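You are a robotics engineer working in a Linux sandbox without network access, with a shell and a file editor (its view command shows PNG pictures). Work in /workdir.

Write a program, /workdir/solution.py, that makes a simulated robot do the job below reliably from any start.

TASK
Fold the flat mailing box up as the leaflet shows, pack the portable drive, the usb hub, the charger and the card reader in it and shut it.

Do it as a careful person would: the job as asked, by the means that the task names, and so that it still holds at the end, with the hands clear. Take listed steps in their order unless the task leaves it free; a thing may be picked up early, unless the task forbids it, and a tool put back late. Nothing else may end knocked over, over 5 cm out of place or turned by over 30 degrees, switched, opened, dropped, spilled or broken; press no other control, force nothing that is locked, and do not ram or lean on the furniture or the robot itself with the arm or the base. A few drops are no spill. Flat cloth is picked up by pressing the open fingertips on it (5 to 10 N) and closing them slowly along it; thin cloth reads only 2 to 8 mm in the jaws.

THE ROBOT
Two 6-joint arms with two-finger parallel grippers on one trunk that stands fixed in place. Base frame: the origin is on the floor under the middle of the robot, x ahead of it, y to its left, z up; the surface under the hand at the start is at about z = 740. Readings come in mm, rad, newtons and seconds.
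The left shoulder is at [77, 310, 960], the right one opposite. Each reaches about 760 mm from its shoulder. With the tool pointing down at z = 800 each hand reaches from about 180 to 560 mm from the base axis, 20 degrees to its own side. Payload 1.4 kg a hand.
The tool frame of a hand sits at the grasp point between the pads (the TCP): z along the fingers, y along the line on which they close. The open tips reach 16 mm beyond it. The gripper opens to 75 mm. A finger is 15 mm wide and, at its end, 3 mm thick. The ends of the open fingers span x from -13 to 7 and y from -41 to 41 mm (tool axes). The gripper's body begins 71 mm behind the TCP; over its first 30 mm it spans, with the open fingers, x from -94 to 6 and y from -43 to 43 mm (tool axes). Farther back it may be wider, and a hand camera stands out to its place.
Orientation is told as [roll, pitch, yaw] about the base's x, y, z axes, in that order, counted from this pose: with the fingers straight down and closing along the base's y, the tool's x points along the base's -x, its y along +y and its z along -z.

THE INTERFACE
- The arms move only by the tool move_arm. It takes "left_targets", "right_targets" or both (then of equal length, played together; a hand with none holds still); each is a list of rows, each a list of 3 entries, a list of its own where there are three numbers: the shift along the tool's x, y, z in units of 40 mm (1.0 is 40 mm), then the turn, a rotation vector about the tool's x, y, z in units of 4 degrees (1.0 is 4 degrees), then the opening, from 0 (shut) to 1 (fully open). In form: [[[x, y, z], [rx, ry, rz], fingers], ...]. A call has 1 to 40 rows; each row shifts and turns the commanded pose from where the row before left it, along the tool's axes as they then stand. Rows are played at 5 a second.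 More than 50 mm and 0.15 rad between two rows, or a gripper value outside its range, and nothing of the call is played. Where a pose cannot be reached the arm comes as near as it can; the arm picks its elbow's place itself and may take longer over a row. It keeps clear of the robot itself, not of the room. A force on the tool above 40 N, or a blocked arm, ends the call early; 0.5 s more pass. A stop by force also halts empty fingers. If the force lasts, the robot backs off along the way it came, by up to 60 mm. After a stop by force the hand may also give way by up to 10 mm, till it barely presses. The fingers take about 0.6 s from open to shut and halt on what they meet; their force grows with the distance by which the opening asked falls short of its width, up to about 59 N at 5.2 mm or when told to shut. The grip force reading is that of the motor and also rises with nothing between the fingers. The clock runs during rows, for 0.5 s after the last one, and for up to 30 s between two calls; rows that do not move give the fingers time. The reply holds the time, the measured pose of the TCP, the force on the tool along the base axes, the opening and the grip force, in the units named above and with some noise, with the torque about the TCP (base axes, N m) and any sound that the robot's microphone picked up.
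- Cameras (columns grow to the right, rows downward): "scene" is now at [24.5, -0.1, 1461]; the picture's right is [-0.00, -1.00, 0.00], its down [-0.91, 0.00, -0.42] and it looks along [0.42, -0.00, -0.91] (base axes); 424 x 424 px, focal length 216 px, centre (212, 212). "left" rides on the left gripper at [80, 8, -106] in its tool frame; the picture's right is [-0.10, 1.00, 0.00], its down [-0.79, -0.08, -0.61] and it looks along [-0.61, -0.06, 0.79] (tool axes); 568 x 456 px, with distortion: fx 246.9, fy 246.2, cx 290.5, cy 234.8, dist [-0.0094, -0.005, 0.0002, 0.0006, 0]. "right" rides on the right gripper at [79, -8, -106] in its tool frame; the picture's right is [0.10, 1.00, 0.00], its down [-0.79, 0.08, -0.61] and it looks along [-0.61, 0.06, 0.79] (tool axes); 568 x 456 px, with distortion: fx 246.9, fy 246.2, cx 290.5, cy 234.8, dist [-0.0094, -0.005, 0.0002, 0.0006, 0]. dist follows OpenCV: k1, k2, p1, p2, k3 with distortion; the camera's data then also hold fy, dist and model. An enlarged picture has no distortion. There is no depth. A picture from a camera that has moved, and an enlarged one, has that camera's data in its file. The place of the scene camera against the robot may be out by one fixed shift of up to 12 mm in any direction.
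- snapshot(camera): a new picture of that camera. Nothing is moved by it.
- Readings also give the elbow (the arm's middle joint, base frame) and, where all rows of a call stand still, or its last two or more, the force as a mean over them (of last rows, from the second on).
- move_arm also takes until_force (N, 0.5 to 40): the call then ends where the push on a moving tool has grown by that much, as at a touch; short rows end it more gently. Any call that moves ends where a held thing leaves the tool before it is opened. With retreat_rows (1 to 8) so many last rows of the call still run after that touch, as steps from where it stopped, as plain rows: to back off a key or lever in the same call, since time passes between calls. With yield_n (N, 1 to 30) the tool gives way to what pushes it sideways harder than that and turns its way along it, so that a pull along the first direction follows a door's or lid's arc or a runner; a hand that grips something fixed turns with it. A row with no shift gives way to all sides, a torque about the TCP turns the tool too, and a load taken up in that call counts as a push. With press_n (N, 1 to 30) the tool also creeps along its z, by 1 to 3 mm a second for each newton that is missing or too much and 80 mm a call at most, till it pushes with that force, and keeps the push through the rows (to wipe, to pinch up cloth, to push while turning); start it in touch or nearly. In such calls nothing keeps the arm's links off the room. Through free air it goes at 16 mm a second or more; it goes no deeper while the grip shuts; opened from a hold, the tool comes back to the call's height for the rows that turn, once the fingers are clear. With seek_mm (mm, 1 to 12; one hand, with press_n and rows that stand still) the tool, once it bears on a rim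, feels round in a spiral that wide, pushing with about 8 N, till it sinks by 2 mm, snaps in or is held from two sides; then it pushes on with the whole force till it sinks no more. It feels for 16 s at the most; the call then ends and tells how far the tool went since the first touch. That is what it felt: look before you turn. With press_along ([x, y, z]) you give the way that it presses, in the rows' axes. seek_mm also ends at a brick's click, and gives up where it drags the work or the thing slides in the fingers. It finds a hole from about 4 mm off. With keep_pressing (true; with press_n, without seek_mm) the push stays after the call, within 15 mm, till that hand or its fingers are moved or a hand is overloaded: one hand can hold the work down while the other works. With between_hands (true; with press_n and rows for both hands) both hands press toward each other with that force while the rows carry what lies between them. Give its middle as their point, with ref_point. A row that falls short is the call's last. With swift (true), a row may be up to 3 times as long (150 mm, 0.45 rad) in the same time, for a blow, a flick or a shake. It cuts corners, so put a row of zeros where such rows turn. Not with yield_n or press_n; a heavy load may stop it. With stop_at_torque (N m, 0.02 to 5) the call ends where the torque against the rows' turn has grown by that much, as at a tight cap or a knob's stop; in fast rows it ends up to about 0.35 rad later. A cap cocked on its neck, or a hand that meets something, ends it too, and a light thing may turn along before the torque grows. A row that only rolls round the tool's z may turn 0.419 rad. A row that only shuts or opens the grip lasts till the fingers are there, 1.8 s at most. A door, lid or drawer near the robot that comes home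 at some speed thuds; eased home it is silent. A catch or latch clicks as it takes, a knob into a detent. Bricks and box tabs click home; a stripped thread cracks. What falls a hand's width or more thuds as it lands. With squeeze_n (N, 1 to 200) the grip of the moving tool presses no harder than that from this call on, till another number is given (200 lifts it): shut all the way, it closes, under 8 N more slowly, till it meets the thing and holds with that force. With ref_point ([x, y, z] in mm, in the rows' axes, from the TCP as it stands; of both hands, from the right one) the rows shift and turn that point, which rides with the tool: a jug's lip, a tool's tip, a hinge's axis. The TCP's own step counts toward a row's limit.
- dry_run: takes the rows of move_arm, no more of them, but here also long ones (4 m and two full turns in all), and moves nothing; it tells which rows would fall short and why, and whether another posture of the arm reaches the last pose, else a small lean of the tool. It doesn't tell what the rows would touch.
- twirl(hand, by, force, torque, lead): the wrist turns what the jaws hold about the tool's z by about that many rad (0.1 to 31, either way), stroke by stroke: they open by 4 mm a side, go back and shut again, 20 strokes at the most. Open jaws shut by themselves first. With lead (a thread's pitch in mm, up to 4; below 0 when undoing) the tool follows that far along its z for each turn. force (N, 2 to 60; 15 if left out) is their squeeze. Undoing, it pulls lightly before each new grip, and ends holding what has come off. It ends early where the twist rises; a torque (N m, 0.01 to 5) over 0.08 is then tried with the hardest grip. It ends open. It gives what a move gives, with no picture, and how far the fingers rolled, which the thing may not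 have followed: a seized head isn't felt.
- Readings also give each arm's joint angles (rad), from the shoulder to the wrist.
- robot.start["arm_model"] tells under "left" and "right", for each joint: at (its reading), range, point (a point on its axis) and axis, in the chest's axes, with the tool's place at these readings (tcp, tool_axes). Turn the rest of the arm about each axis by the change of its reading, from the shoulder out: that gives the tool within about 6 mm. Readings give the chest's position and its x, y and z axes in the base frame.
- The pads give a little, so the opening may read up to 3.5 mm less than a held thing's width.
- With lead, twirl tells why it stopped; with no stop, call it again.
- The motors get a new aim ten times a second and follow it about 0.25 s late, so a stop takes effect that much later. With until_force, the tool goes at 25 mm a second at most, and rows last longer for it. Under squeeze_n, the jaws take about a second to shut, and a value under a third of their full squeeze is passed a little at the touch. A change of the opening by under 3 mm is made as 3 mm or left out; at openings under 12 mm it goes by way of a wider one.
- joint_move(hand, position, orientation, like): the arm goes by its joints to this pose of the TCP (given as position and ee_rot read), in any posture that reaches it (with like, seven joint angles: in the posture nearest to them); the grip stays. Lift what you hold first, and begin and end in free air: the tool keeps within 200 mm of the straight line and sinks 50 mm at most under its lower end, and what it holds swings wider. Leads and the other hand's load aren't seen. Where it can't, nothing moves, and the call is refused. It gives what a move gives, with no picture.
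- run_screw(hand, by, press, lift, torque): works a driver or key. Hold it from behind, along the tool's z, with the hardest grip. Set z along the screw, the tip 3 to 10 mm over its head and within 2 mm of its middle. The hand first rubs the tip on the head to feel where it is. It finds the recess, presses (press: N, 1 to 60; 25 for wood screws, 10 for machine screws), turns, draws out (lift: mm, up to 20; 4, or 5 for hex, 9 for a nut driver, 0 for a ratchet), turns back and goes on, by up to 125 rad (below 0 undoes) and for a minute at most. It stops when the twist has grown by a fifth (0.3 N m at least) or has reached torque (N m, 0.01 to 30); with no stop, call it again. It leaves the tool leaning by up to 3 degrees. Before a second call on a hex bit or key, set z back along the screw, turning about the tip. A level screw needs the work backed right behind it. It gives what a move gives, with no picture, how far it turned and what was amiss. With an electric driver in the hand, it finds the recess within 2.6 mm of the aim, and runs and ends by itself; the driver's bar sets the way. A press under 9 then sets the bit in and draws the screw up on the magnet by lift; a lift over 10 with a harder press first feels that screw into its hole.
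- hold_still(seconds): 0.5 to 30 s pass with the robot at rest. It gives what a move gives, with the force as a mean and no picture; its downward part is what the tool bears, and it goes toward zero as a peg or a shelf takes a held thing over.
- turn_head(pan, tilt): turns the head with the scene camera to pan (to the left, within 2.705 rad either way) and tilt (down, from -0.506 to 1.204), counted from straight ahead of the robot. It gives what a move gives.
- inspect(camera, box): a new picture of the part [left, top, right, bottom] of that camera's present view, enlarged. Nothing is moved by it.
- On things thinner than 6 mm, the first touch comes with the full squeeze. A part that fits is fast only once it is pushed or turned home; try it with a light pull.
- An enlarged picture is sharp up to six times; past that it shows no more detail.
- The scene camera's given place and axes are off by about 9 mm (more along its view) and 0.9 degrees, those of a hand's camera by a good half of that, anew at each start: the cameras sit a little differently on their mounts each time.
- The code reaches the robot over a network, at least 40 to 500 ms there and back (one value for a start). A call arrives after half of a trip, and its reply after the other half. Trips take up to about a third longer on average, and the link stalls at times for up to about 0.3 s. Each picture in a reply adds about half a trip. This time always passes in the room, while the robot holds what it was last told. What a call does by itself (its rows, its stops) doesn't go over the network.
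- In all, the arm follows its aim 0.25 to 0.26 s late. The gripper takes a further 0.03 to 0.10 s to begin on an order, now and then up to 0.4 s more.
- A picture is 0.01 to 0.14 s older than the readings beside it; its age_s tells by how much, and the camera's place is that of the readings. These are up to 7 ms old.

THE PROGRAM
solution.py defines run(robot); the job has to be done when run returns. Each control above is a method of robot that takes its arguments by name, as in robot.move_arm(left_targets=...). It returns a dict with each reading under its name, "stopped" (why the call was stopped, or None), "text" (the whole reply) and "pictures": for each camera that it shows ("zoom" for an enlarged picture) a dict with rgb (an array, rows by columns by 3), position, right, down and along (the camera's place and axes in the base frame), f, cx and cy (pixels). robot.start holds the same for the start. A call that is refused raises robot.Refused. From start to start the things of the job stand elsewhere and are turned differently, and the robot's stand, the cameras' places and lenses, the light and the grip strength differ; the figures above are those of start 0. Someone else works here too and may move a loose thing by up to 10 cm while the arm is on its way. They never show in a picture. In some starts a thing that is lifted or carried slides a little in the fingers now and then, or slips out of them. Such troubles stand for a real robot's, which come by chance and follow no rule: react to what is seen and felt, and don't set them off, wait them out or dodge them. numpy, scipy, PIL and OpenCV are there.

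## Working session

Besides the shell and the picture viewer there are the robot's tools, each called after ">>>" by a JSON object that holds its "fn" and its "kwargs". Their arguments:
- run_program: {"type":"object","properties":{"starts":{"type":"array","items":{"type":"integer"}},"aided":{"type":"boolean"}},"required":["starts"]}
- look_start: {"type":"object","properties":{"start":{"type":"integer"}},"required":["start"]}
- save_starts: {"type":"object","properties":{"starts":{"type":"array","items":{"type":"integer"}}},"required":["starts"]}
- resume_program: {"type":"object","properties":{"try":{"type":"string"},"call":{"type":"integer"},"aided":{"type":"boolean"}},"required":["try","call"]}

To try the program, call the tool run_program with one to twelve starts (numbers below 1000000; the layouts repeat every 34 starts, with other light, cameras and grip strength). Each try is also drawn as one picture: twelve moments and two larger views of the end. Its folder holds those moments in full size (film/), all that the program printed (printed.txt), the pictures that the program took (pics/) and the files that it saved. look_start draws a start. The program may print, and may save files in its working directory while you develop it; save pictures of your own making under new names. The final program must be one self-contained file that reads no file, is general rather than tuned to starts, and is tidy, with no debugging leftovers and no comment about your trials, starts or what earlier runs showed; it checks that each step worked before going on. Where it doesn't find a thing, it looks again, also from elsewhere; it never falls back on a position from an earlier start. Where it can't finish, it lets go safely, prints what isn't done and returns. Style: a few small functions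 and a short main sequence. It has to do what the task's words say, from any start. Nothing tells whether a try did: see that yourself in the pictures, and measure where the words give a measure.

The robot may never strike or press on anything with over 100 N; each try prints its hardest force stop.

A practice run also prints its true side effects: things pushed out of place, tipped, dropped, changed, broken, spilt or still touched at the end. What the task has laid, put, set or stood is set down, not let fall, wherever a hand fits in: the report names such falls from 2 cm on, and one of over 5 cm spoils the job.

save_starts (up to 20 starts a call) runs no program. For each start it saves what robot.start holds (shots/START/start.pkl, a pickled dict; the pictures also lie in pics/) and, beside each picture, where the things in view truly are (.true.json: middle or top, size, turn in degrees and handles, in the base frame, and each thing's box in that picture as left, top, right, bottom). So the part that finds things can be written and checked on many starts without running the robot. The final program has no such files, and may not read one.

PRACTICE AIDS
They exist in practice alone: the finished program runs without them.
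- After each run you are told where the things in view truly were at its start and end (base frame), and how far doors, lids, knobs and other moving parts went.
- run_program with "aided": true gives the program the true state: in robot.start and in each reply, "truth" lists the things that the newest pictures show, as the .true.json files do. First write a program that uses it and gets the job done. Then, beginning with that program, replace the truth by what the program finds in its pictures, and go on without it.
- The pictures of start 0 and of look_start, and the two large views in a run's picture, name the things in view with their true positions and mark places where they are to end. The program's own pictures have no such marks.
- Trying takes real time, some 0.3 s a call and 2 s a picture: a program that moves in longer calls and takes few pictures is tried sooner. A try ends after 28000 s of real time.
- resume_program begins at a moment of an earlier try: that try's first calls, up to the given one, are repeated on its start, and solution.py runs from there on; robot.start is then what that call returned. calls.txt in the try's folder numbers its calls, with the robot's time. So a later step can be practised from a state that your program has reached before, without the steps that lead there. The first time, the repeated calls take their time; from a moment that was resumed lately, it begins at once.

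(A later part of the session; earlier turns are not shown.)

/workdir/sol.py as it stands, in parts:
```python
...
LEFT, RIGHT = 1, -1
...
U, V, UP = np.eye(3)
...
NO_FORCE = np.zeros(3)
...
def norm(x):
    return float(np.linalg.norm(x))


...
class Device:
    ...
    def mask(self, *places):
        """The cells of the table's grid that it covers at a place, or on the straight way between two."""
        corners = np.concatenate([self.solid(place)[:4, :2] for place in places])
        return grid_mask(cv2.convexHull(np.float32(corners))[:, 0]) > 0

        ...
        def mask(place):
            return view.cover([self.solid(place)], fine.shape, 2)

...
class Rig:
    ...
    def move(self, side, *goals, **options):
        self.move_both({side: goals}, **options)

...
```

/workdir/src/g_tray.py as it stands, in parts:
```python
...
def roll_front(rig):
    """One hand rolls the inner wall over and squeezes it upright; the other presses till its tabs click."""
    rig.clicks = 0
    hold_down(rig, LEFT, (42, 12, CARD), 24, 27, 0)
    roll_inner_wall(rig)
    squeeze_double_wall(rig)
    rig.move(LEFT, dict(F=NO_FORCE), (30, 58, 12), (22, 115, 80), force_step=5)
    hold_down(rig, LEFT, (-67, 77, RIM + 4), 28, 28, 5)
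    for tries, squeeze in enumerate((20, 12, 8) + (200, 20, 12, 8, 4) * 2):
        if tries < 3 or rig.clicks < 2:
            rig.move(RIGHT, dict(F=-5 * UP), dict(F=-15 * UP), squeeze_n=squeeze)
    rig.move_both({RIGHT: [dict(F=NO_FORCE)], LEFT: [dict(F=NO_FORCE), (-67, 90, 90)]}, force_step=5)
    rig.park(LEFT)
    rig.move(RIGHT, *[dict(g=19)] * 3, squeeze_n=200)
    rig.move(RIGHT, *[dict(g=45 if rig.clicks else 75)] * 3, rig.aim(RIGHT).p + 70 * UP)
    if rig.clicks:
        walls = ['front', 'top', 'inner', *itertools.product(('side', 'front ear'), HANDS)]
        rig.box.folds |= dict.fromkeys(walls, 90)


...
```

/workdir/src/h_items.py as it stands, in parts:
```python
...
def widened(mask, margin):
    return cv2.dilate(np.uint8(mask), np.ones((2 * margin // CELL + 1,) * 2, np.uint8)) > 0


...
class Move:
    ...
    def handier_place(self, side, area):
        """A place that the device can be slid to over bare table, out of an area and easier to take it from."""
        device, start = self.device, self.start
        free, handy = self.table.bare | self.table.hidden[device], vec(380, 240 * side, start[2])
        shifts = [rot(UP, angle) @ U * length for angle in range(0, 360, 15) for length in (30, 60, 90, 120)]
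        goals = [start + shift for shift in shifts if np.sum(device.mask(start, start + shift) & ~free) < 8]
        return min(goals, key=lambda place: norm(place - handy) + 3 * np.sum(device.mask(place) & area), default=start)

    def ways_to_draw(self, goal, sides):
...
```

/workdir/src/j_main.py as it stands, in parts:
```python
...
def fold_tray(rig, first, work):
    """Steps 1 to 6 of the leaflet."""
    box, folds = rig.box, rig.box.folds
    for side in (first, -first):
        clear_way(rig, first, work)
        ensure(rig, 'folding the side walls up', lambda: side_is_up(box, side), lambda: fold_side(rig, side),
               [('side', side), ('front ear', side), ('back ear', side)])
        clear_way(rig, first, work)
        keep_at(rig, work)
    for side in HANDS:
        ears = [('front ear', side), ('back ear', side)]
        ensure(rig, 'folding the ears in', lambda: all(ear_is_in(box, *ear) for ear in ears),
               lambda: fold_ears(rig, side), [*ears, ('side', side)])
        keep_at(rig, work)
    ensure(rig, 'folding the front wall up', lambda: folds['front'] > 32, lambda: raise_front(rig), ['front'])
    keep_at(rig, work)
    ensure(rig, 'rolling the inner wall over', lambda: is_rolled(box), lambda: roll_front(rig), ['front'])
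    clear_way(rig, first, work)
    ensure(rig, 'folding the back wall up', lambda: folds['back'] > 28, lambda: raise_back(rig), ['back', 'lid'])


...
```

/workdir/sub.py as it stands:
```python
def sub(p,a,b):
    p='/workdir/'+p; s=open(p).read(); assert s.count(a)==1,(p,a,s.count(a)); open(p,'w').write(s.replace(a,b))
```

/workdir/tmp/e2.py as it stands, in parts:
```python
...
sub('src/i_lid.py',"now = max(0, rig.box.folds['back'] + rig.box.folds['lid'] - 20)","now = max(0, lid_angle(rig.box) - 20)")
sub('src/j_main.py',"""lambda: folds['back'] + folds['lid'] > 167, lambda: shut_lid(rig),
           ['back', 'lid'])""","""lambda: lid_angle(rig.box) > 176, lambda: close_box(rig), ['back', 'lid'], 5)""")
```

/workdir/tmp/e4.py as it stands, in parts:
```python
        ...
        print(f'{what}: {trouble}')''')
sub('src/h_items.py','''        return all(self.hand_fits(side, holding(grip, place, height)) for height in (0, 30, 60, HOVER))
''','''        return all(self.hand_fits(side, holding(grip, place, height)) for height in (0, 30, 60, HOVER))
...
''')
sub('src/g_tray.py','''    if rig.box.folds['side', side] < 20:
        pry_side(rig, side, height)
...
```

```bash
cd /workdir && grep -E "^31[0-3] " runs/101_start13/trace.txt | cut -c1-150; sed -n '/^63[0-9] /,/lay_lid_back/p' runs/101_start10/trace.txt | grep -v "HOVER\|WEAK" | cut -c1-150 | head -60
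```

```text
310 release_wall:1039 l[-4 103 76] lag[4 0 0] F[-1 1 0] o30.0  
312 t581 LOOK q0.65 [390.5 -66.    1.9] true-[ 1.5  1.  -0.9] FW=26(41) 0.2s
630 grip_wall:1031 l[-32 101 21] lag[2 1 3] F[0 0 3] o2.1 LS=89 
631 grip_wall:1034 l[-32 100 21] lag[2 1 3] F[0 0 1] o2.1  
632 raise_back:1289 l[-31 102 56] lag[1 0 1] F[1 0 -1] o2.1 @347,-98,2 tilt1 
633 come_down:1004 @347,-98,2 tilt1 
634 come_down:1005 r[172 -150 4] lag[4 0 4] F[0 0 0] @348,-98,2 tilt1 
635 raise_back:1291 r[172 -112 2] lag[5 0 6] F[0 0 -1] @348,-97,2 tilt1 
636 raise_back:1292 l[-31 103 19] lag[1 -1 4] F[-1 2 8] o2.1 r[170 -111 13] lag[5 1 6] F[2 -2 -2] RLW=6 LS=92 L=5 BW=11 @351,-97,3 tilt2 
637 raise_back:1293 r[59 -119 95] lag[-1 9 11] F[5 -3 -2] RLW=8 L=3 @338,-101,-2 tilt3 
638 raise_back:1295 r[162 -157 48] lag[5 -1 2] F[-3 2 0] RLW=2 BW=36 L=0 @342,-99,1 tilt1 
639 release_wall:1039 l[-30 101 79] lag[0 1 0] F[-1 1 -1] o30.1  
641 t744 LOOK q0.77 [340.5 -98.2   1.3] true-[ 1.5 -0.8 -0.3] BW=37(nan) L=-6(nan) 0.6s
651 carry:1479 l[-50 232 33] lag[1 0 1] F[1 -1 0] o74.9  
652 carry:1480 l[-51 232 2] lag[3 0 2] F[0 0 2] o74.9  
653 carry:1481 l[-50 232 2] lag[1 0 2] F[1 -2 4] o53.5  
654 carry:1485 l[-48 231 29] lag[-1 2 2] F[0 0 -2] o53.5 dri:291,131,35,y22 
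655 carry:1485 l[-1 169 27] lag[1 1 4] F[-1 2 -1] o53.5 dri:340,71,35,y2,t1 
656 carry:1485 l[0 169 53] lag[0 1 4] F[-1 0 -2] o53.5 dri:340,71,59,y1,t1 
657 carry:1485 l[25 38 51] lag[1 1 6] F[-2 4 -1] o53.5 dri:368,-60,59,y2,t1 
658 carry:1485 l[24 38 4] lag[2 1 3] F[1 0 2] o53.5 dri:367,-59,12,y2,t1 
659 carry:1490 l[24 38 3] lag[2 1 3] F[0 -2 6] o53.5  
660 carry:1491 l[24 38 4] lag[2 1 3] F[2 -2 4] o60.5  
661 carry:1492 l[27 38 94] lag[-1 1 2] F[0 1 -2] o60.5  
663 t772 LOOK q0.76 [341.  -98.    1.2] true-[ 1.  -1.  -0.2]  0.1s
706 draw:1527 l[-116 290 26] lag[2 1 2] F[0 -1 1]  
707 draw:1528 l[-117 291 19] lag[3 1 -1] F[1 1 16]  
708 draw:1529 l[-14 334 19] lag[-21 0 -1] F[-4 -2 8] hub:326,233,9,y-1 
709 draw:1530 l[-35 334 108] lag[-1 0 0] F[0 0 0] hub:318,234,9,y-3 
711 t800 LOOK q0.76 [340.8 -98.    1.2] true-[ 1.2 -1.  -0.2]  0.1s
721 carry:1479 l[-21 329 32] lag[1 1 2] F[1 0 0] o53.5  
722 carry:1480 l[-21 329 2] lag[1 1 2] F[0 0 2] o53.5  
723 carry:1481 l[-20 329 2] lag[0 1 2] F[0 1 3] o31.1  
724 carry:1485 l[-19 329 31] lag[-1 1 0] F[0 1 -2] o31.1 hub:320,233,37,y-4 
725 carry:1485 l[0 168 29] lag[0 2 2] F[-1 2 2] o31.1 hub:342,73,36,y0,t1 
726 carry:1485 l[1 168 56] lag[-1 2 1] F[0 0 -1] o31.1 hub:342,72,62,y0,t1 
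727 carry:1485 l[-31 37 55] lag[0 2 2] F[-1 3 0] o31.1 hub:313,-59,64,y0,t1 
728 carry:1485 l[-32 38 4] lag[1 1 3] F[-1 -1 1] o31.1 hub:311,-58,12,y0,t1 
729 carry:1490 l[-32 38 3] lag[1 1 3] F[0 0 4] o31.1  
730 carry:1491 l[-33 38 4] lag[2 1 3] F[0 0 1] o38.1 BW=34 
731 carry:1492 l[-30 37 94] lag[-1 2 3] F[-1 2 -2] o38.1  
733 t828 LOOK q0.76 [339.2 -98.2   1.1] true-[ 1.8 -0.8 -0.1]  0.2s
761 carry:1479 r[-111 -266 32] lag[5 -1 3] F[0 0 0] o61.9  
762 carry:1480 r[-112 -266 2] lag[6 -2 3] F[-2 0 1] o61.9  
763 carry:1481 r[-112 -266 2] lag[6 -2 3] F[1 0 2] o39.2  
764 carry:1485 r[-109 -267 30] lag[2 -1 2] F[1 0 -2] o39.2 cha:243,-372,39,y-115,t1 
765 carry:1485 r[-5 -168 29] lag[5 -2 3] F[0 0 -1] o39.2 cha:340,-262,37,y0 
766 carry:1485 r[-4 -168 56] lag[4 -2 2] F[0 0 -1] o39.2 cha:341,-262,64,y1 
767 carry:1485 r[26 -48 55] lag[5 -2 4] F[-1 -2 0] o39.2 cha:369,-142,63,y1 
768 carry:1485 r[24 -48 5] lag[7 -2 3] F[0 0 2] o39.2 cha:368,-142,13,y1 
769 carry:1490 r[25 -48 5] lag[6 -2 3] F[1 0 4] o39.2  
770 carry:1491 r[24 -48 4] lag[7 -2 3] F[-1 -1 2] o46.2  
771 carry:1492 r[27 -49 96] lag[4 -1 2] F[-1 0 -2] o46.2  
773 t859 LOOK q0.75 [339.2 -98.2   1.2] true-[ 1.8 -0.8 -0.2]  0.2s
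783 carry:1479 r[142 -247 32] lag[4 0 2] F[0 0 1] o61.9  
784 carry:1480 r[141 -247 2] lag[5 -1 2] F[0 0 1] o61.9  
785 carry:1481 r[140 -247 0] lag[6 -1 4] F[-1 1 1] o39.2 rea:485,-345,8,y153 
786 carry:1485 r[141 -247 28] lag[5 -1 3] F[1 -1 -1] o39.2 rea:487,-345,35,y153 
787 carry:1485 r[-5 -167 28] lag[5 -3 3] F[2 1 0] o39.2 rea:340,-267,35,y-179 
788 carry:1485 r[-5 -166 55] lag[5 -4 2] F[0 -1 0] o39.2 rea:340,-266,62,y-179 
789 carry:1485 r[-33 -46 54] lag[8 -2 3] F[-1 -2 0] o39.2 rea:310,-145,61,y-179 
790 carry:1485 r[-32 -46 4] lag[7 -2 3] F[0 0 3] o39.2 rea:311,-144,11,y-179 
```

```bash
cd /workdir && python3 - <<'EOF'
from sub import sub
sub('src/j_main.py',"folds['front'] > 32","folds['front'] > 18")
sub('src/h_items.py','''        return min(goals, key=lambda place: norm(place - handy) + 3 * np.sum(device.mask(place) & area), default=start)
''','''        crowded = 3 * area + widened(self.table.clutter, 28)
        return min(goals, key=lambda place: norm(place - handy) + np.sum(device.mask(place) * crowded), default=start)
''')
sub('src/g_tray.py','''    for tries, squeeze in enumerate((20, 12, 8) + (200, 20, 12, 8, 4) * 2):
        if tries < 3 or rig.clicks < 2:
            rig.move(RIGHT, dict(F=-5 * UP), dict(F=-15 * UP), squeeze_n=squeeze)
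''','''    for strokes in range(4):
        if strokes:
            rig.move(RIGHT, dict(F=NO_FORCE), *[dict(g=15)] * 2, (-69, -70, 14), step=4, force_step=5, squeeze_n=200)
            rig.move(RIGHT, dict(g=0))
        for squeeze in (20, 12, 8):
            rig.move(RIGHT, dict(F=-5 * UP), dict(F=-15 * UP), squeeze_n=squeeze)
        if strokes and rig.clicks > 1:
            break
''')
EOF
./build.sh; grep -n "area=False\|\.make(" src/h_items.py; sed -n '/^def roll_front/,/^def raise_back/p' src/g_tray.py
```

```text
1842 sol.py
233:    def make(self, goals, area=False):
284:        Move(rig, table, device, tries[device]).make(table.spots(rig, device, area), widened(area, 8))
300:        Move(rig, table, device, tries[device]).make(slots(rig.box, device, table.places[device]))
def roll_front(rig):
    """One hand rolls the inner wall over and squeezes it upright; the other presses till its tabs click."""
    rig.clicks = 0
    hold_down(rig, LEFT, (42, 12, CARD), 24, 27, 0)
    roll_inner_wall(rig)
    squeeze_double_wall(rig)
    rig.move(LEFT, dict(F=NO_FORCE), (30, 58, 12), (22, 115, 80), force_step=5)
    hold_down(rig, LEFT, (-67, 77, RIM + 4), 28, 28, 5)
    for strokes in range(4):
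        if strokes:
            rig.move(RIGHT, dict(F=NO_FORCE), *[dict(g=15)] * 2, (-69, -70, 14), step=4, force_step=5, squeeze_n=200)
            rig.move(RIGHT, dict(g=0))
        for squeeze in (20, 12, 8):
            rig.move(RIGHT, dict(F=-5 * UP), dict(F=-15 * UP), squeeze_n=squeeze)
        if strokes and rig.clicks > 1:
            break
    rig.move_both({RIGHT: [dict(F=NO_FORCE)], LEFT: [dict(F=NO_FORCE), (-67, 90, 90)]}, force_step=5)
    rig.park(LEFT)
    rig.move(RIGHT, *[dict(g=19)] * 3, squeeze_n=200)
    rig.move(RIGHT, *[dict(g=45 if rig.clicks else 75)] * 3, rig.aim(RIGHT).p + 70 * UP)
    if rig.clicks:
        walls = ['front', 'top', 'inner', *itertools.product(('side', 'front ear'), HANDS)]
        rig.box.folds |= dict.fromkeys(walls, 90)


def raise_back(rig):
```

>>> {"fn": "run_program", "kwargs": {"starts": [18,19,4,6], "aided": true}}

```text
start 18: the program ran to its end; ended at 1163 s after 667 calls; force stops 0; side effects: none; picture: runs/102_start18/film.png
truly, at the start (base frame, mm): flat mailing box middle [451.0, 35.0, 741.0], turned -70.0 degrees; portable drive middle [352.0, 307.0, 748.0], turned -76.0 degrees; flat mailing box inside top [453.0, 35.0, 743.0], turned -70.0 degrees; usb hub middle [566.0, 262.0, 749.0], turned -69.0 degrees; charger middle [339.0, -225.0, 750.0], turned -158.0 degrees; card reader middle [517.0, -178.0, 748.0], turned 165.0 degrees; flat mailing box inner wall middle [314.0, -15.0, 741.0], turned to -0.0 degrees (shut 90.0, open 0.0); flat mailing box wall top middle [338.0, -7.0, 741.0], turned to -0.0 degrees (shut 90.0, open 0.0); flat mailing box right front ear middle [403.0, -115.0, 741.0], turned to -0.0 degrees (shut 90.0, open 0.0); flat mailing box front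 wall middle [362.0, 2.0, 741.0], turned to -0.0 degrees (shut 90.0, open 0.0); key brush middle [345.0, 545.0, 781.0], turned -90.0 degrees; air bulb middle [345.0, 485.0, 784.0], turned -90.0 degrees; flat mailing box right side middle [494.0, -82.0, 741.0], turned to 0.0 degrees (shut 90.0, open 0.0); lens pen middle [345.0, 605.0, 773.0], turned -90.0 degrees; flat mailing box left front ear middle [317.0, 118.0, 741.0], turned to -0.0 degrees (shut 90.0, open 0.0); flat mailing box left side middle [408.0, 151.0, 741.0], turned to 0.0 degrees (shut 90.0, open 0.0)
truly, at the end (base frame, mm): flat mailing box middle [387.0, 63.0, 741.0], turned -179.0 degrees; flat mailing box inside top [387.0, 61.0, 743.0], turned -179.0 degrees; usb hub middle [424.0, 96.0, 752.0], turned 91.0 degrees; air bulb middle [345.0, 485.0, 784.0], turned -90.0 degrees; key brush middle [345.0, 545.0, 781.0], turned -90.0 degrees; flat mailing box wall top middle [385.0, 131.0, 787.0], turned to 87.8 degrees (shut 90.0, open 0.0); flat mailing box front wall middle [385.0, 134.0, 764.0], turned to 89.4 degrees (shut 90.0, open 0.0); supply tester middle [270.0, -660.0, 751.0], turned -176.0 degrees; flat mailing box inner wall middle [385.0, 127.0, 765.0], turned to 91.3 degrees (shut 90.0, open 0.0); flat mailing box lid flap middle [385.0, 123.0, 762.0], turned to 84.3 degrees (shut 90.0, open 0.0); purple cloth middle [546.0, 396.0, 760.0], its own corners [[492.0, 322.0, 742.0], [560.0, 370.0, 741.0], [671.0, 391.0, 741.0], [440.0, 478.0, 741.0]], 31% lying open; wide supply plug middle [126.0, -656.0, 745.0], turned 165.0 degrees; flat mailing box right side middle [285.0, 60.0, 764.0], turned to 89.7 degrees (shut 90.0, open 0.0); flat mailing box right lid wing middle [291.0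, 55.0, 766.0], turned to 93.2 degrees (shut 90.0, open 0.0); screwdriver middle [35.0, -660.0, 751.0], turned -178.0 degrees; flat mailing box lid middle [387.0, 55.0, 783.0], turned to 95.3 degrees (shut 90.0, open 0.0)
truly, parts that move: flat mailing box inner wall turns from 90 (shut) to 0 (open) degrees: -0 at the start, -0 to 111.3 on the way, 91.3 at the end; flat mailing box wall top turns from 90 (shut) to 0 (open) degrees: -0 at the start, -0 to 93.7 on the way, 87.8 at the end; flat mailing box right front ear turns from 90 (shut) to 0 (open) degrees: -0 at the start, -31.1 to 155.4 on the way, 89.6 at the end; flat mailing box front wall turns from 90 (shut) to 0 (open) degrees: -0 at the start, -0 to 100.8 on the way, 89.4 at the end; flat mailing box right side turns from 90 (shut) to 0 (open) degrees: 0 at the start, 0 to 148.3 on the way, 89.7 at the end; flat mailing box left front ear turns from 90 (shut) to 0 (open) degrees: -0 at the start, -38.4 to 152.1 on the way, 89.6 at the end; flat mailing box left side turns from 90 (shut) to 0 (open) degrees: 0 at the start, 0 to 150.4 on the way, 91.5 at the end; flat mailing box left back ear turns from 90 (shut) to 0 (open) degrees: 0 at the start, -38.4 to 172 on the way, 89.5 at the end
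work 1 [391.  25.   0.]
folding the ears in: the right hand cannot reach
385 roll_front:1271 r[-70 -70 2] lag[2 0 5] F[0 0 9] o8.9 IW=99 WT=82  heard: click, click
moving the portable drive: the left hand is not where it should be
ALL DONE
end t=1162 calls=667 real=1421 cpu=45

start 19: the program ran to its end; ended at 985 s after 685 calls; force stops 0; side effects: none; picture: runs/102_start19/film.png
truly, at the start (base frame, mm): flat mailing box middle [327.0, -24.0, 741.0], turned -90.0 degrees; portable drive middle [318.0, 226.0, 748.0], turned -85.0 degrees; flat mailing box inside top [329.0, -24.0, 743.0], turned -90.0 degrees; usb hub middle [558.0, 197.0, 749.0], turned 109.0 degrees; charger middle [281.0, -231.0, 750.0], turned -24.0 degrees; card reader middle [452.0, -226.0, 748.0], turned 157.0 degrees; flat mailing box left side middle [327.0, 100.0, 741.0], turned to 0.0 degrees (shut 90.0, open 0.0); flat mailing box right side middle [328.0, -148.0, 741.0], turned to 0.0 degrees (shut 90.0, open 0.0); flat mailing box left front ear middle [230.0, 99.0, 741.0], turned to -0.0 degrees (shut 90.0, open 0.0); flat mailing box right front ear middle [231.0, -149.0, 741.0], turned to -0.0 degrees (shut 90.0, open 0.0); flat mailing box left back ear middle [420.0, 100.0, 741.0], turned to 0.0 degrees (shut 90.0, open 0.0); flat mailing box front wall middle [233.0, -25.0, 741.0], turned to -0.0 degrees (shut 90.0, open 0.0); flat mailing box right back ear middle [422.0, -147.0, 741.0], turned to 0.0 degrees (shut 90.0, open 0.0); flat mailing box wall top middle [207.0, -25.0, 741.0], turned to -0.0 degrees (shut 90.0, open 0.0); flat mailing box back wall middle [422.0, -24.0, 741.0], turned to -0.0 degrees (shut 90.0, open 0.0); flat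 mailing box inner wall middle [182.0, -25.0, 741.0], turned to 0.0 degrees (shut 90.0, open 0.0)
truly, at the end (base frame, mm): flat mailing box middle [383.0, 75.0, 741.0], turned -179.0 degrees; flat mailing box inside top [383.0, 73.0, 743.0], turned -179.0 degrees; usb hub middle [424.0, 106.0, 752.0], turned -88.0 degrees; air bulb middle [195.0, 435.0, 784.0], turned -90.0 degrees; key brush middle [195.0, 495.0, 781.0], turned -90.0 degrees; purple cloth middle [396.0, 346.0, 760.0], its own corners [[342.0, 272.0, 742.0], [410.0, 319.0, 741.0], [521.0, 341.0, 741.0], [291.0, 427.0, 741.0]], 31% lying open; lens pen middle [195.0, 555.0, 773.0], turned -90.0 degrees; flat mailing box wall top middle [381.0, 143.0, 787.0], turned to 88.0 degrees (shut 90.0, open 0.0); kit tray middle [376.0, 590.0, 753.0], turned -90.0 degrees; flat mailing box front wall middle [381.0, 147.0, 764.0], turned to 89.4 degrees (shut 90.0, open 0.0); flat mailing box inner wall middle [381.0, 139.0, 765.0], turned to 91.1 degrees (shut 90.0, open 0.0); flat mailing box lid flap middle [381.0, 135.0, 762.0], turned to 84.4 degrees (shut 90.0, open 0.0); flat mailing box right side middle [281.0, 73.0, 764.0], turned to 89.7 degrees (shut 90.0, open 0.0); flat mailing box right lid wing middle [287.0, 68.0, 766.0], turned to 94.0 degrees (shut 90.0, open 0.0); flat mailing box lid middle [383.0, 68.0, 783.0], turned to 95.2 degrees (shut 90.0, open 0.0); supply tester middle [120.0, -710.0, 751.0], turned -176.0 degrees
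truly, parts that move: flat mailing box left side turns from 90 (shut) to 0 (open) degrees: 0 at the start, 0 to 151.3 on the way, 91.5 at the end; flat mailing box right side turns from 90 (shut) to 0 (open) degrees: 0 at the start, 0 to 152.5 on the way, 89.7 at the end; flat mailing box left front ear turns from 90 (shut) to 0 (open) degrees: -0 at the start, -41.6 to 155.5 on the way, 89.6 at the end; flat mailing box right front ear turns from 90 (shut) to 0 (open) degrees: -0 at the start, -46 to 151.9 on the way, 89.6 at the end; flat mailing box left back ear turns from 90 (shut) to 0 (open) degrees: 0 at the start, -41.5 to 172 on the way, 89.5 at the end; flat mailing box front wall turns from 90 (shut) to 0 (open) degrees: -0 at the start, -0 to 97.7 on the way, 89.4 at the end; flat mailing box right back ear turns from 90 (shut) to 0 (open) degrees: 0 at the start, -46 to 172 on the way, 89.5 at the end; flat mailing box wall top turns from 90 (shut) to 0 (open) degrees: -0 at the start, -0 to 98.5 on the way, 88 at the end
work -1 [351. -25.   0.]
401 roll_front:1271 r[-68 -68 5] lag[-1 -2 2] F[0 1 14] o8.9 IW=99 WT=82  heard: click, click
ALL DONE
end t=984 calls=685 real=1270 cpu=39

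start 4: the program ran to its end; ended at 944 s after 676 calls; force stops 0; side effects: none; picture: runs/102_start4/film.png
truly, at the start (base frame, mm): flat mailing box middle [389.0, -38.0, 741.0], turned -102.0 degrees; portable drive middle [432.0, 165.0, 748.0], turned 45.0 degrees; flat mailing box inside top [390.0, -39.0, 743.0], turned -102.0 degrees; usb hub middle [597.0, 131.0, 749.0], turned 141.0 degrees; charger middle [307.0, -280.0, 750.0], turned 111.0 degrees; card reader middle [395.0, -334.0, 748.0], turned -144.0 degrees; flat mailing box right side middle [364.0, -160.0, 741.0], turned to 0.0 degrees (shut 90.0, open 0.0); key brush middle [295.0, 445.0, 781.0], turned -90.0 degrees; flat mailing box right front ear middle [269.0, -140.0, 741.0], turned to -0.0 degrees (shut 90.0, open 0.0); air bulb middle [295.0, 385.0, 784.0], turned -90.0 degrees; flat mailing box right back ear middle [455.0, -179.0, 741.0], turned to 0.0 degrees (shut 90.0, open 0.0); lens pen middle [295.0, 505.0, 773.0], turned -90.0 degrees; flat mailing box front wall middle [296.0, -19.0, 741.0], turned to -0.0 degrees (shut 90.0, open 0.0); flat mailing box back wall middle [481.0, -58.0, 741.0], turned to -0.0 degrees (shut 90.0, open 0.0); flat mailing box wall top middle [271.0, -14.0, 741.0], turned to -0.0 degrees (shut 90.0, open 0.0); flat mailing box right lid wing middle [548.0, -188.0, 741.0], turned to 0.0 degrees (shut 90.0, open 0.0)
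truly, at the end (base frame, mm): flat mailing box middle [381.0, 67.0, 741.0], turned -178.0 degrees; portable drive middle [422.0, 43.0, 751.0], turned -88.0 degrees; flat mailing box inside top [381.0, 66.0, 743.0], turned -178.0 degrees; usb hub middle [420.0, 99.0, 752.0], turned 91.0 degrees; charger middle [332.0, 36.0, 753.0], turned 92.0 degrees; card reader middle [337.0, 93.0, 751.0], turned -88.0 degrees; key brush middle [295.0, 445.0, 781.0], turned -90.0 degrees; air bulb middle [295.0, 385.0, 784.0], turned -90.0 degrees; lens pen middle [295.0, 505.0, 773.0], turned -90.0 degrees; purple cloth middle [495.0, 298.0, 760.0], its own corners [[420.0, 240.0, 750.0], [509.0, 269.0, 741.0], [621.0, 291.0, 741.0], [390.0, 377.0, 741.0]], 31% lying open; flat mailing box wall top middle [379.0, 136.0, 787.0], turned to 89.0 degrees (shut 90.0, open 0.0); flat mailing box front wall middle [379.0, 139.0, 764.0], turned to 89.4 degrees (shut 90.0, open 0.0); flat mailing box inner wall middle [380.0, 132.0, 765.0], turned to 90.1 degrees (shut 90.0, open 0.0); flat mailing box lid flap middle [380.0, 128.0, 764.0], turned to 85.2 degrees (shut 90.0, open 0.0); kit tray middle [476.0, 540.0, 753.0], turned -90.0 degrees; flat mailing box right side middle [280.0, 64.0, 764.0], turned to 89.7 degrees (shut 90.0, open 0.0)
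truly, parts that move: flat mailing box right side turns from 90 (shut) to 0 (open) degrees: 0 at the start, 0 to 151.6 on the way, 89.7 at the end; flat mailing box right front ear turns from 90 (shut) to 0 (open) degrees: -0 at the start, -42.8 to 156.1 on the way, 89.6 at the end; flat mailing box right back ear turns from 90 (shut) to 0 (open) degrees: 0 at the start, -42.8 to 172 on the way, 89.5 at the end; flat mailing box front wall turns from 90 (shut) to 0 (open) degrees: -0 at the start, -0 to 103.4 on the way, 89.4 at the end; flat mailing box back wall turns from 90 (shut) to 0 (open) degrees: -0 at the start, -1.2 to 90.6 on the way, 87.3 at the end; flat mailing box wall top turns from 90 (shut) to 0 (open) degrees: -0 at the start, -0 to 97.3 on the way, 89 at the end; flat mailing box right lid wing turns from 90 (shut) to 0 (open) degrees: 0 at the start, 0 to 172 on the way, 93.4 at the end; flat mailing box left front ear turns from 90 (shut) to 0 (open) degrees: -0 at the start, -36.1 to 154.9 on the way, 89.6 at the end
work -1 [371. -50.   0.]
409 roll_front:1271 r[-70 -67 5] lag[1 -3 2] F[0 -1 11] o8.8 IW=98 WT=83 @371,-47,1 tilt1  heard: click, click
ALL DONE
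end t=944 calls=676 real=1230 cpu=41

start 6: the program ran to its end; ended at 912 s after 586 calls; force stops 0; side effects: none; picture: runs/102_start6/film.png
truly, at the start (base frame, mm): flat mailing box middle [384.0, -73.0, 741.0], turned -76.0 degrees; portable drive middle [390.0, 150.0, 748.0], turned -113.0 degrees; flat mailing box inside top [385.0, -72.0, 743.0], turned -76.0 degrees; usb hub middle [615.0, 173.0, 749.0], turned -95.0 degrees; charger middle [485.0, -332.0, 750.0], turned -81.0 degrees; card reader middle [593.0, -279.0, 748.0], turned -33.0 degrees; flat mailing box left front ear middle [260.0, 25.0, 741.0], turned to -0.0 degrees (shut 90.0, open 0.0); flat mailing box left side middle [354.0, 48.0, 741.0], turned to 0.0 degrees (shut 90.0, open 0.0); flat mailing box front wall middle [292.0, -95.0, 741.0], turned to -0.0 degrees (shut 90.0, open 0.0); flat mailing box wall top middle [267.0, -101.0, 741.0], turned to -0.0 degrees (shut 90.0, open 0.0); flat mailing box inner wall middle [242.0, -108.0, 741.0], turned to -0.0 degrees (shut 90.0, open 0.0); flat mailing box left back ear middle [445.0, 70.0, 741.0], turned to 0.0 degrees (shut 90.0, open 0.0); flat mailing box back wall middle [475.0, -50.0, 741.0], turned to -0.0 degrees (shut 90.0, open 0.0); flat mailing box left lid wing middle [537.0, 83.0, 741.0], turned to 0.0 degrees (shut 90.0, open 0.0); supply tester middle [220.0, -760.0, 751.0], turned -176.0 degrees; flat mailing box right front ear middle [319.0, -216.0, 741.0], turned to -0.0 degrees (shut 90.0, open 0.0)
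truly, at the end (base frame, mm): flat mailing box middle [384.0, 67.0, 741.0], turned -178.0 degrees; flat mailing box inside top [384.0, 66.0, 743.0], turned -178.0 degrees; usb hub middle [425.0, 97.0, 752.0], turned 91.0 degrees; key brush middle [295.0, 445.0, 781.0], turned -90.0 degrees; air bulb middle [295.0, 385.0, 784.0], turned -90.0 degrees; lens pen middle [295.0, 505.0, 773.0], turned -90.0 degrees; purple cloth middle [496.0, 296.0, 760.0], its own corners [[442.0, 222.0, 742.0], [510.0, 269.0, 741.0], [621.0, 291.0, 741.0], [391.0, 377.0, 741.0]], 31% lying open; flat mailing box wall top middle [382.0, 136.0, 787.0], turned to 89.1 degrees (shut 90.0, open 0.0); flat mailing box front wall middle [382.0, 139.0, 764.0], turned to 89.4 degrees (shut 90.0, open 0.0); flat mailing box inner wall middle [382.0, 132.0, 765.0], turned to 90.0 degrees (shut 90.0, open 0.0); flat mailing box lid flap middle [383.0, 128.0, 764.0], turned to 85.2 degrees (shut 90.0, open 0.0); kit tray middle [476.0, 540.0, 753.0], turned -90.0 degrees; flat mailing box right side middle [283.0, 64.0, 764.0], turned to 89.7 degrees (shut 90.0, open 0.0); flat mailing box right lid wing middle [288.0, 60.0, 767.0], turned to 92.9 degrees (shut 90.0, open 0.0); flat mailing box lid middle [385.0, 60.0, 784.0], turned to 94.4 degrees (shut 90.0, open 0.0); supply tester middle [220.0, -760.0, 751.0], turned -176.0 degrees
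truly, parts that move: flat mailing box left front ear turns from 90 (shut) to 0 (open) degrees: -0 at the start, -43.9 to 156 on the way, 89.6 at the end; flat mailing box left side turns from 90 (shut) to 0 (open) degrees: 0 at the start, 0 to 152 on the way, 91.5 at the end; flat mailing box front wall turns from 90 (shut) to 0 (open) degrees: -0 at the start, -0 to 97.3 on the way, 89.4 at the end; flat mailing box wall top turns from 90 (shut) to 0 (open) degrees: -0 at the start, -0 to 97.8 on the way, 89.1 at the end; flat mailing box inner wall turns from 90 (shut) to 0 (open) degrees: -0 at the start, -0 to 112.9 on the way, 90 at the end; flat mailing box left back ear turns from 90 (shut) to 0 (open) degrees: 0 at the start, -43.9 to 172 on the way, 89.5 at the end; flat mailing box back wall turns from 90 (shut) to 0 (open) degrees: -0 at the start, -1.4 to 90.6 on the way, 87.4 at the end; flat mailing box left lid wing turns from 90 (shut) to 0 (open) degrees: 0 at the start, 0 to 172 on the way, 93.4 at the end
work -1 [351. -75.   0.]
340 roll_front:1271 r[-69 -69 6] lag[1 -1 1] F[1 0 9] o8.8 IW=99 WT=82 @354,-78,2 tilt1  heard: click, click
ALL DONE
end t=912 calls=586 real=1147 cpu=37
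```

```bash
cd /workdir; grep -B7 -A12 "ears in: the right" runs/102_start18/trace.txt | cut -c1-170; echo; grep -B10 -A22 "drive: the left hand" runs/102_start18/trace.txt | cut -c1-170; grep -A16 "squeeze_double_wall:125[67]" runs/102_start18/trace.txt | tail -15 | cut -c1-150
```

```text
274 t473 LOOK q0.82 [390.8  27.8   0.5] true-[ 6.2 -2.8 -0.5] LFE=81(79) LBE=90(nan) LS=78(77) 0.5s
276 come_down:1005 l[10 105 20] lag[0 -1 3] F[0 0 1] o38.1  
277 grip_wall:1031 l[9 104 20] lag[1 0 3] F[0 1 1] o2.2 LS=84 @396,27,0 
278 grip_wall:1034 l[9 104 20] lag[1 0 3] F[-2 1 4] o2.2  
280 come_down:1005 r[101 -116 27] lag[0 -2 -1] F[1 0 1] o48.1  
281 turn_ear:1129 r[105 -107 27] lag[-2 0 0] F[-2 0 0] o5.2 RBE=-8 
282 turn_ear:1130 r[36 -92 27] lag[1 7 3] F[3 2 0] o5.2 RBE=155 RS=77 
folding the ears in: the right hand cannot reach
283 let_go:729 l[-2 111 132] lag[12 -7 -109] F[-1 0 0] o75.1 RBE=151 @393,23,-1 
285 let_go:729 r[31 -100 138] lag[6 15 -108] F[0 0 -2] o74.7 RBE=86 RS=71 RFE=-20 @385,2,-2 
288 t507 LOOK q0.76 [379.2   3.2  -1.4] true-[ 5.8 -1.2 -0.6] RFE=-20(-20) RBE=82(nan) RS=73(71) 0.6s
289 t507 LOOK q0.79 [377.8   2.2  -1.5] true-[ 7.2 -0.2 -0.5] RFE=-20(-20) RBE=80(nan) RS=74(71) 0.4s
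291 come_down:1005 l[10 103 23] lag[0 1 0] F[0 0 0] o38.1  
292 grip_wall:1031 l[8 103 21] lag[2 1 2] F[0 1 2] o2.2 @385,0,-2 
293 grip_wall:1034 l[8 104 21] lag[2 0 2] F[1 0 4] o2.2  
296 come_down:1005 r[-113 -124 24] lag[1 2 1] F[0 -1 1] o47.7  
300 turn_ear:1129 r[-118 -110 24] lag[3 3 3] F[0 -2 1] o6.3 RFE=-5 RS=74 
301 turn_ear:1130 r[-80 -58 32] lag[-2 -3 1] F[0 0 0] o6.3 RFE=69 RS=79 
306 turn_ear:1132 r[-106 -79 77] lag[0 1 -1] F[1 0 -1] o30.0 RFE=32 
309 come_down:1005 r[-98 -86 28] lag[1 1 2] F[0 -1 1] o36.3  

417 raise_back:1300 r[167 -159 49] lag[0 1 0] F[-4 0 1] RLW=2 RBE=86 BW=35 L=0 @389,29,0 tilt1 
418 release_wall:1039 l[-30 102 79] lag[0 -1 -1] F[1 0 0] o30.0  
420 t752 LOOK q0.85 [385.2  31.    0.5] true-[ 3.8 -2.  -0.5] BW=31(nan) L=0(nan) 0.5s
422 HOVER portable drive q0.55 [348.5 309.   14.2] d[ 0.5  0.  -0.8] err[0 0 0]
423 HOVER usb hub q0.70 [563.  266.   22.5] d[-1.   0.   0.8] err[1 2 1]
424 HOVER charger q0.57 [ 336.  -222.5  115.5] d[ 0.   0.5 -1.5] err[1 0 3]
425 HOVER card reader q0.64 [ 504.5 -181.    72.8] d[1.  0.  1.5] err[ 2  0 -1]
431 HOVER portable drive q0.73 [347.5 308.   14.2] d[-1. -1.  0.] err[-1 -1  0]
436 carry:1484 l[-38 277 34] lag[3 1 0] F[-1 0 0] o75.1 dri:334,248,8,y-78 
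437 carry:1485 l[-38 276 16] lag[3 1 -12] F[-1 2 12] o74.7 dri:333,244,8,y-78 
moving the portable drive: the left hand is not where it should be
438 let_go:729 l[-44 276 132] lag[8 2 -128] F[0 1 0] o75.1  
442 t775 LOOK q0.85 [385.2  31.    0.5] true-[ 3.8 -2.  -0.5]  0.1s
444 HOVER portable drive q0.57 [328.5 245.   12. ] d[ 0.  -0.5 -1.5] err[-1 -1  0]
445 HOVER usb hub q0.70 [563.  266.   21.8] d[-1.  0.  0.] err[1 2 0]
446 HOVER charger q0.56 [ 336.  -222.5  115.5] d[ 0.   0.5 -1.5] err[1 0 3]
447 HOVER card reader q0.64 [ 504.5 -181.    72.8] d[1.  0.  1.5] err[ 2  0 -1]
455 HOVER portable drive q0.79 [328.5 244.5  11.2] d[ 0.  -0.5 -0.8] err[-1 -2 -1]
462 carry:1484 l[-55 212 33] lag[0 2 1] F[1 0 1] o75.1  
463 carry:1485 l[-57 212 3] lag[2 2 1] F[0 0 0] o75.1  
464 carry:1486 l[-57 213 3] lag[2 1 1] F[0 0 2] o53.6  
465 carry:1490 l[-55 212 30] lag[0 1 1] F[0 0 -2] o53.6 dri:335,242,35,y-79 
466 carry:1490 l[-3 170 29] lag[3 0 2] F[0 1 -1] o53.3 dri:385,197,35,y-179,t1 
467 carry:1490 l[-2 170 56] lag[2 0 1] F[0 1 -2] o53.3 dri:385,197,61,y-180,t1 
468 carry:1490 l[21 38 55] lag[5 1 2] F[-2 1 -1] o53.3 dri:410,65,61,y-180 
469 carry:1490 l[22 38 5] lag[4 1 1] F[0 -1 2] o53.3 dri:410,64,12,y-180 
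470 carry:1495 l[22 38 5] lag[4 1 2] F[-2 -1 3] o53.3  
471 carry:1496 l[21 38 3] lag[5 1 3] F[-1 1 1] o60.3  
472 carry:1497 l[25 40 95] lag[1 -1 2] F[0 0 -2] o60.3  
474 t814 LOOK q0.84 [385.2  31.    0.5] true-[ 3.8 -2.  -0.5]  0.1s
476 HOVER portable drive q0.30 [410.  68.  90.] d[ 2. -1.  0.] err[ 4  1 -2]
477 HOVER usb hub q0.70 [563.  266.   21.8] d[-1.  0.  0.] err[1 2 0]
478 HOVER charger q0.57 [ 336.  -222.5  115.5] d[ 0.   0.5 -1.5] err[1 0 3]
```

```bash
cd /workdir && ls && wc -l sol.py src/*.py && cat solution.py | head -40 && ls runs | tail -20
```

```text
__pycache__
build.sh
cal.py
cal0.pkl
cal9.pkl
coll.py
dev.py
dry.py
evalfit.py
evalitems.py
evalplan.py
ex.py
fake.py
fake2.py
harness.py
last.sh
lay.py
lib.py
mont.py
overs.py
pics
pr.sh
reach.py
rp.sh
runs
shots
showfit.py
sol.py
solution.py
src
start0
steps.py
sub.py
sw.sh
t1.py
t10.py
t11.py
t2.py
t3.py
t4.py
t5.py
t6.py
t7.py
t8.py
t9.py
tmp
tv.py
vis.py
  1842 sol.py
   139 src/a_base.py
   152 src/b_arm.py
   318 src/c_see.py
   175 src/d_rig.py
   180 src/e_calibrate.py
    98 src/f_hold.py
   243 src/g_tray.py
   303 src/h_items.py
   166 src/i_lid.py
    68 src/j_main.py
  3684 total
import sys; sys.path.insert(0,'/workdir')
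from harness import *
def plan(rig):
    calibrate(rig)
    first,work=choose_work(rig); print('work',first,work)
    fold_tray(rig,first,work)
    pack(rig)
    shut_box(rig)
    print('ALL DONE')
def run(robot): drive(robot,plan)
095_start7
096_start1
097_start1
098_start10
098_start12
098_start14
098_start9
099_start10
100_start10
100_start12
100_start13
100_start14
101_start10
101_start13
101_start15
101_start17
102_start18
102_start19
102_start4
102_start6
```

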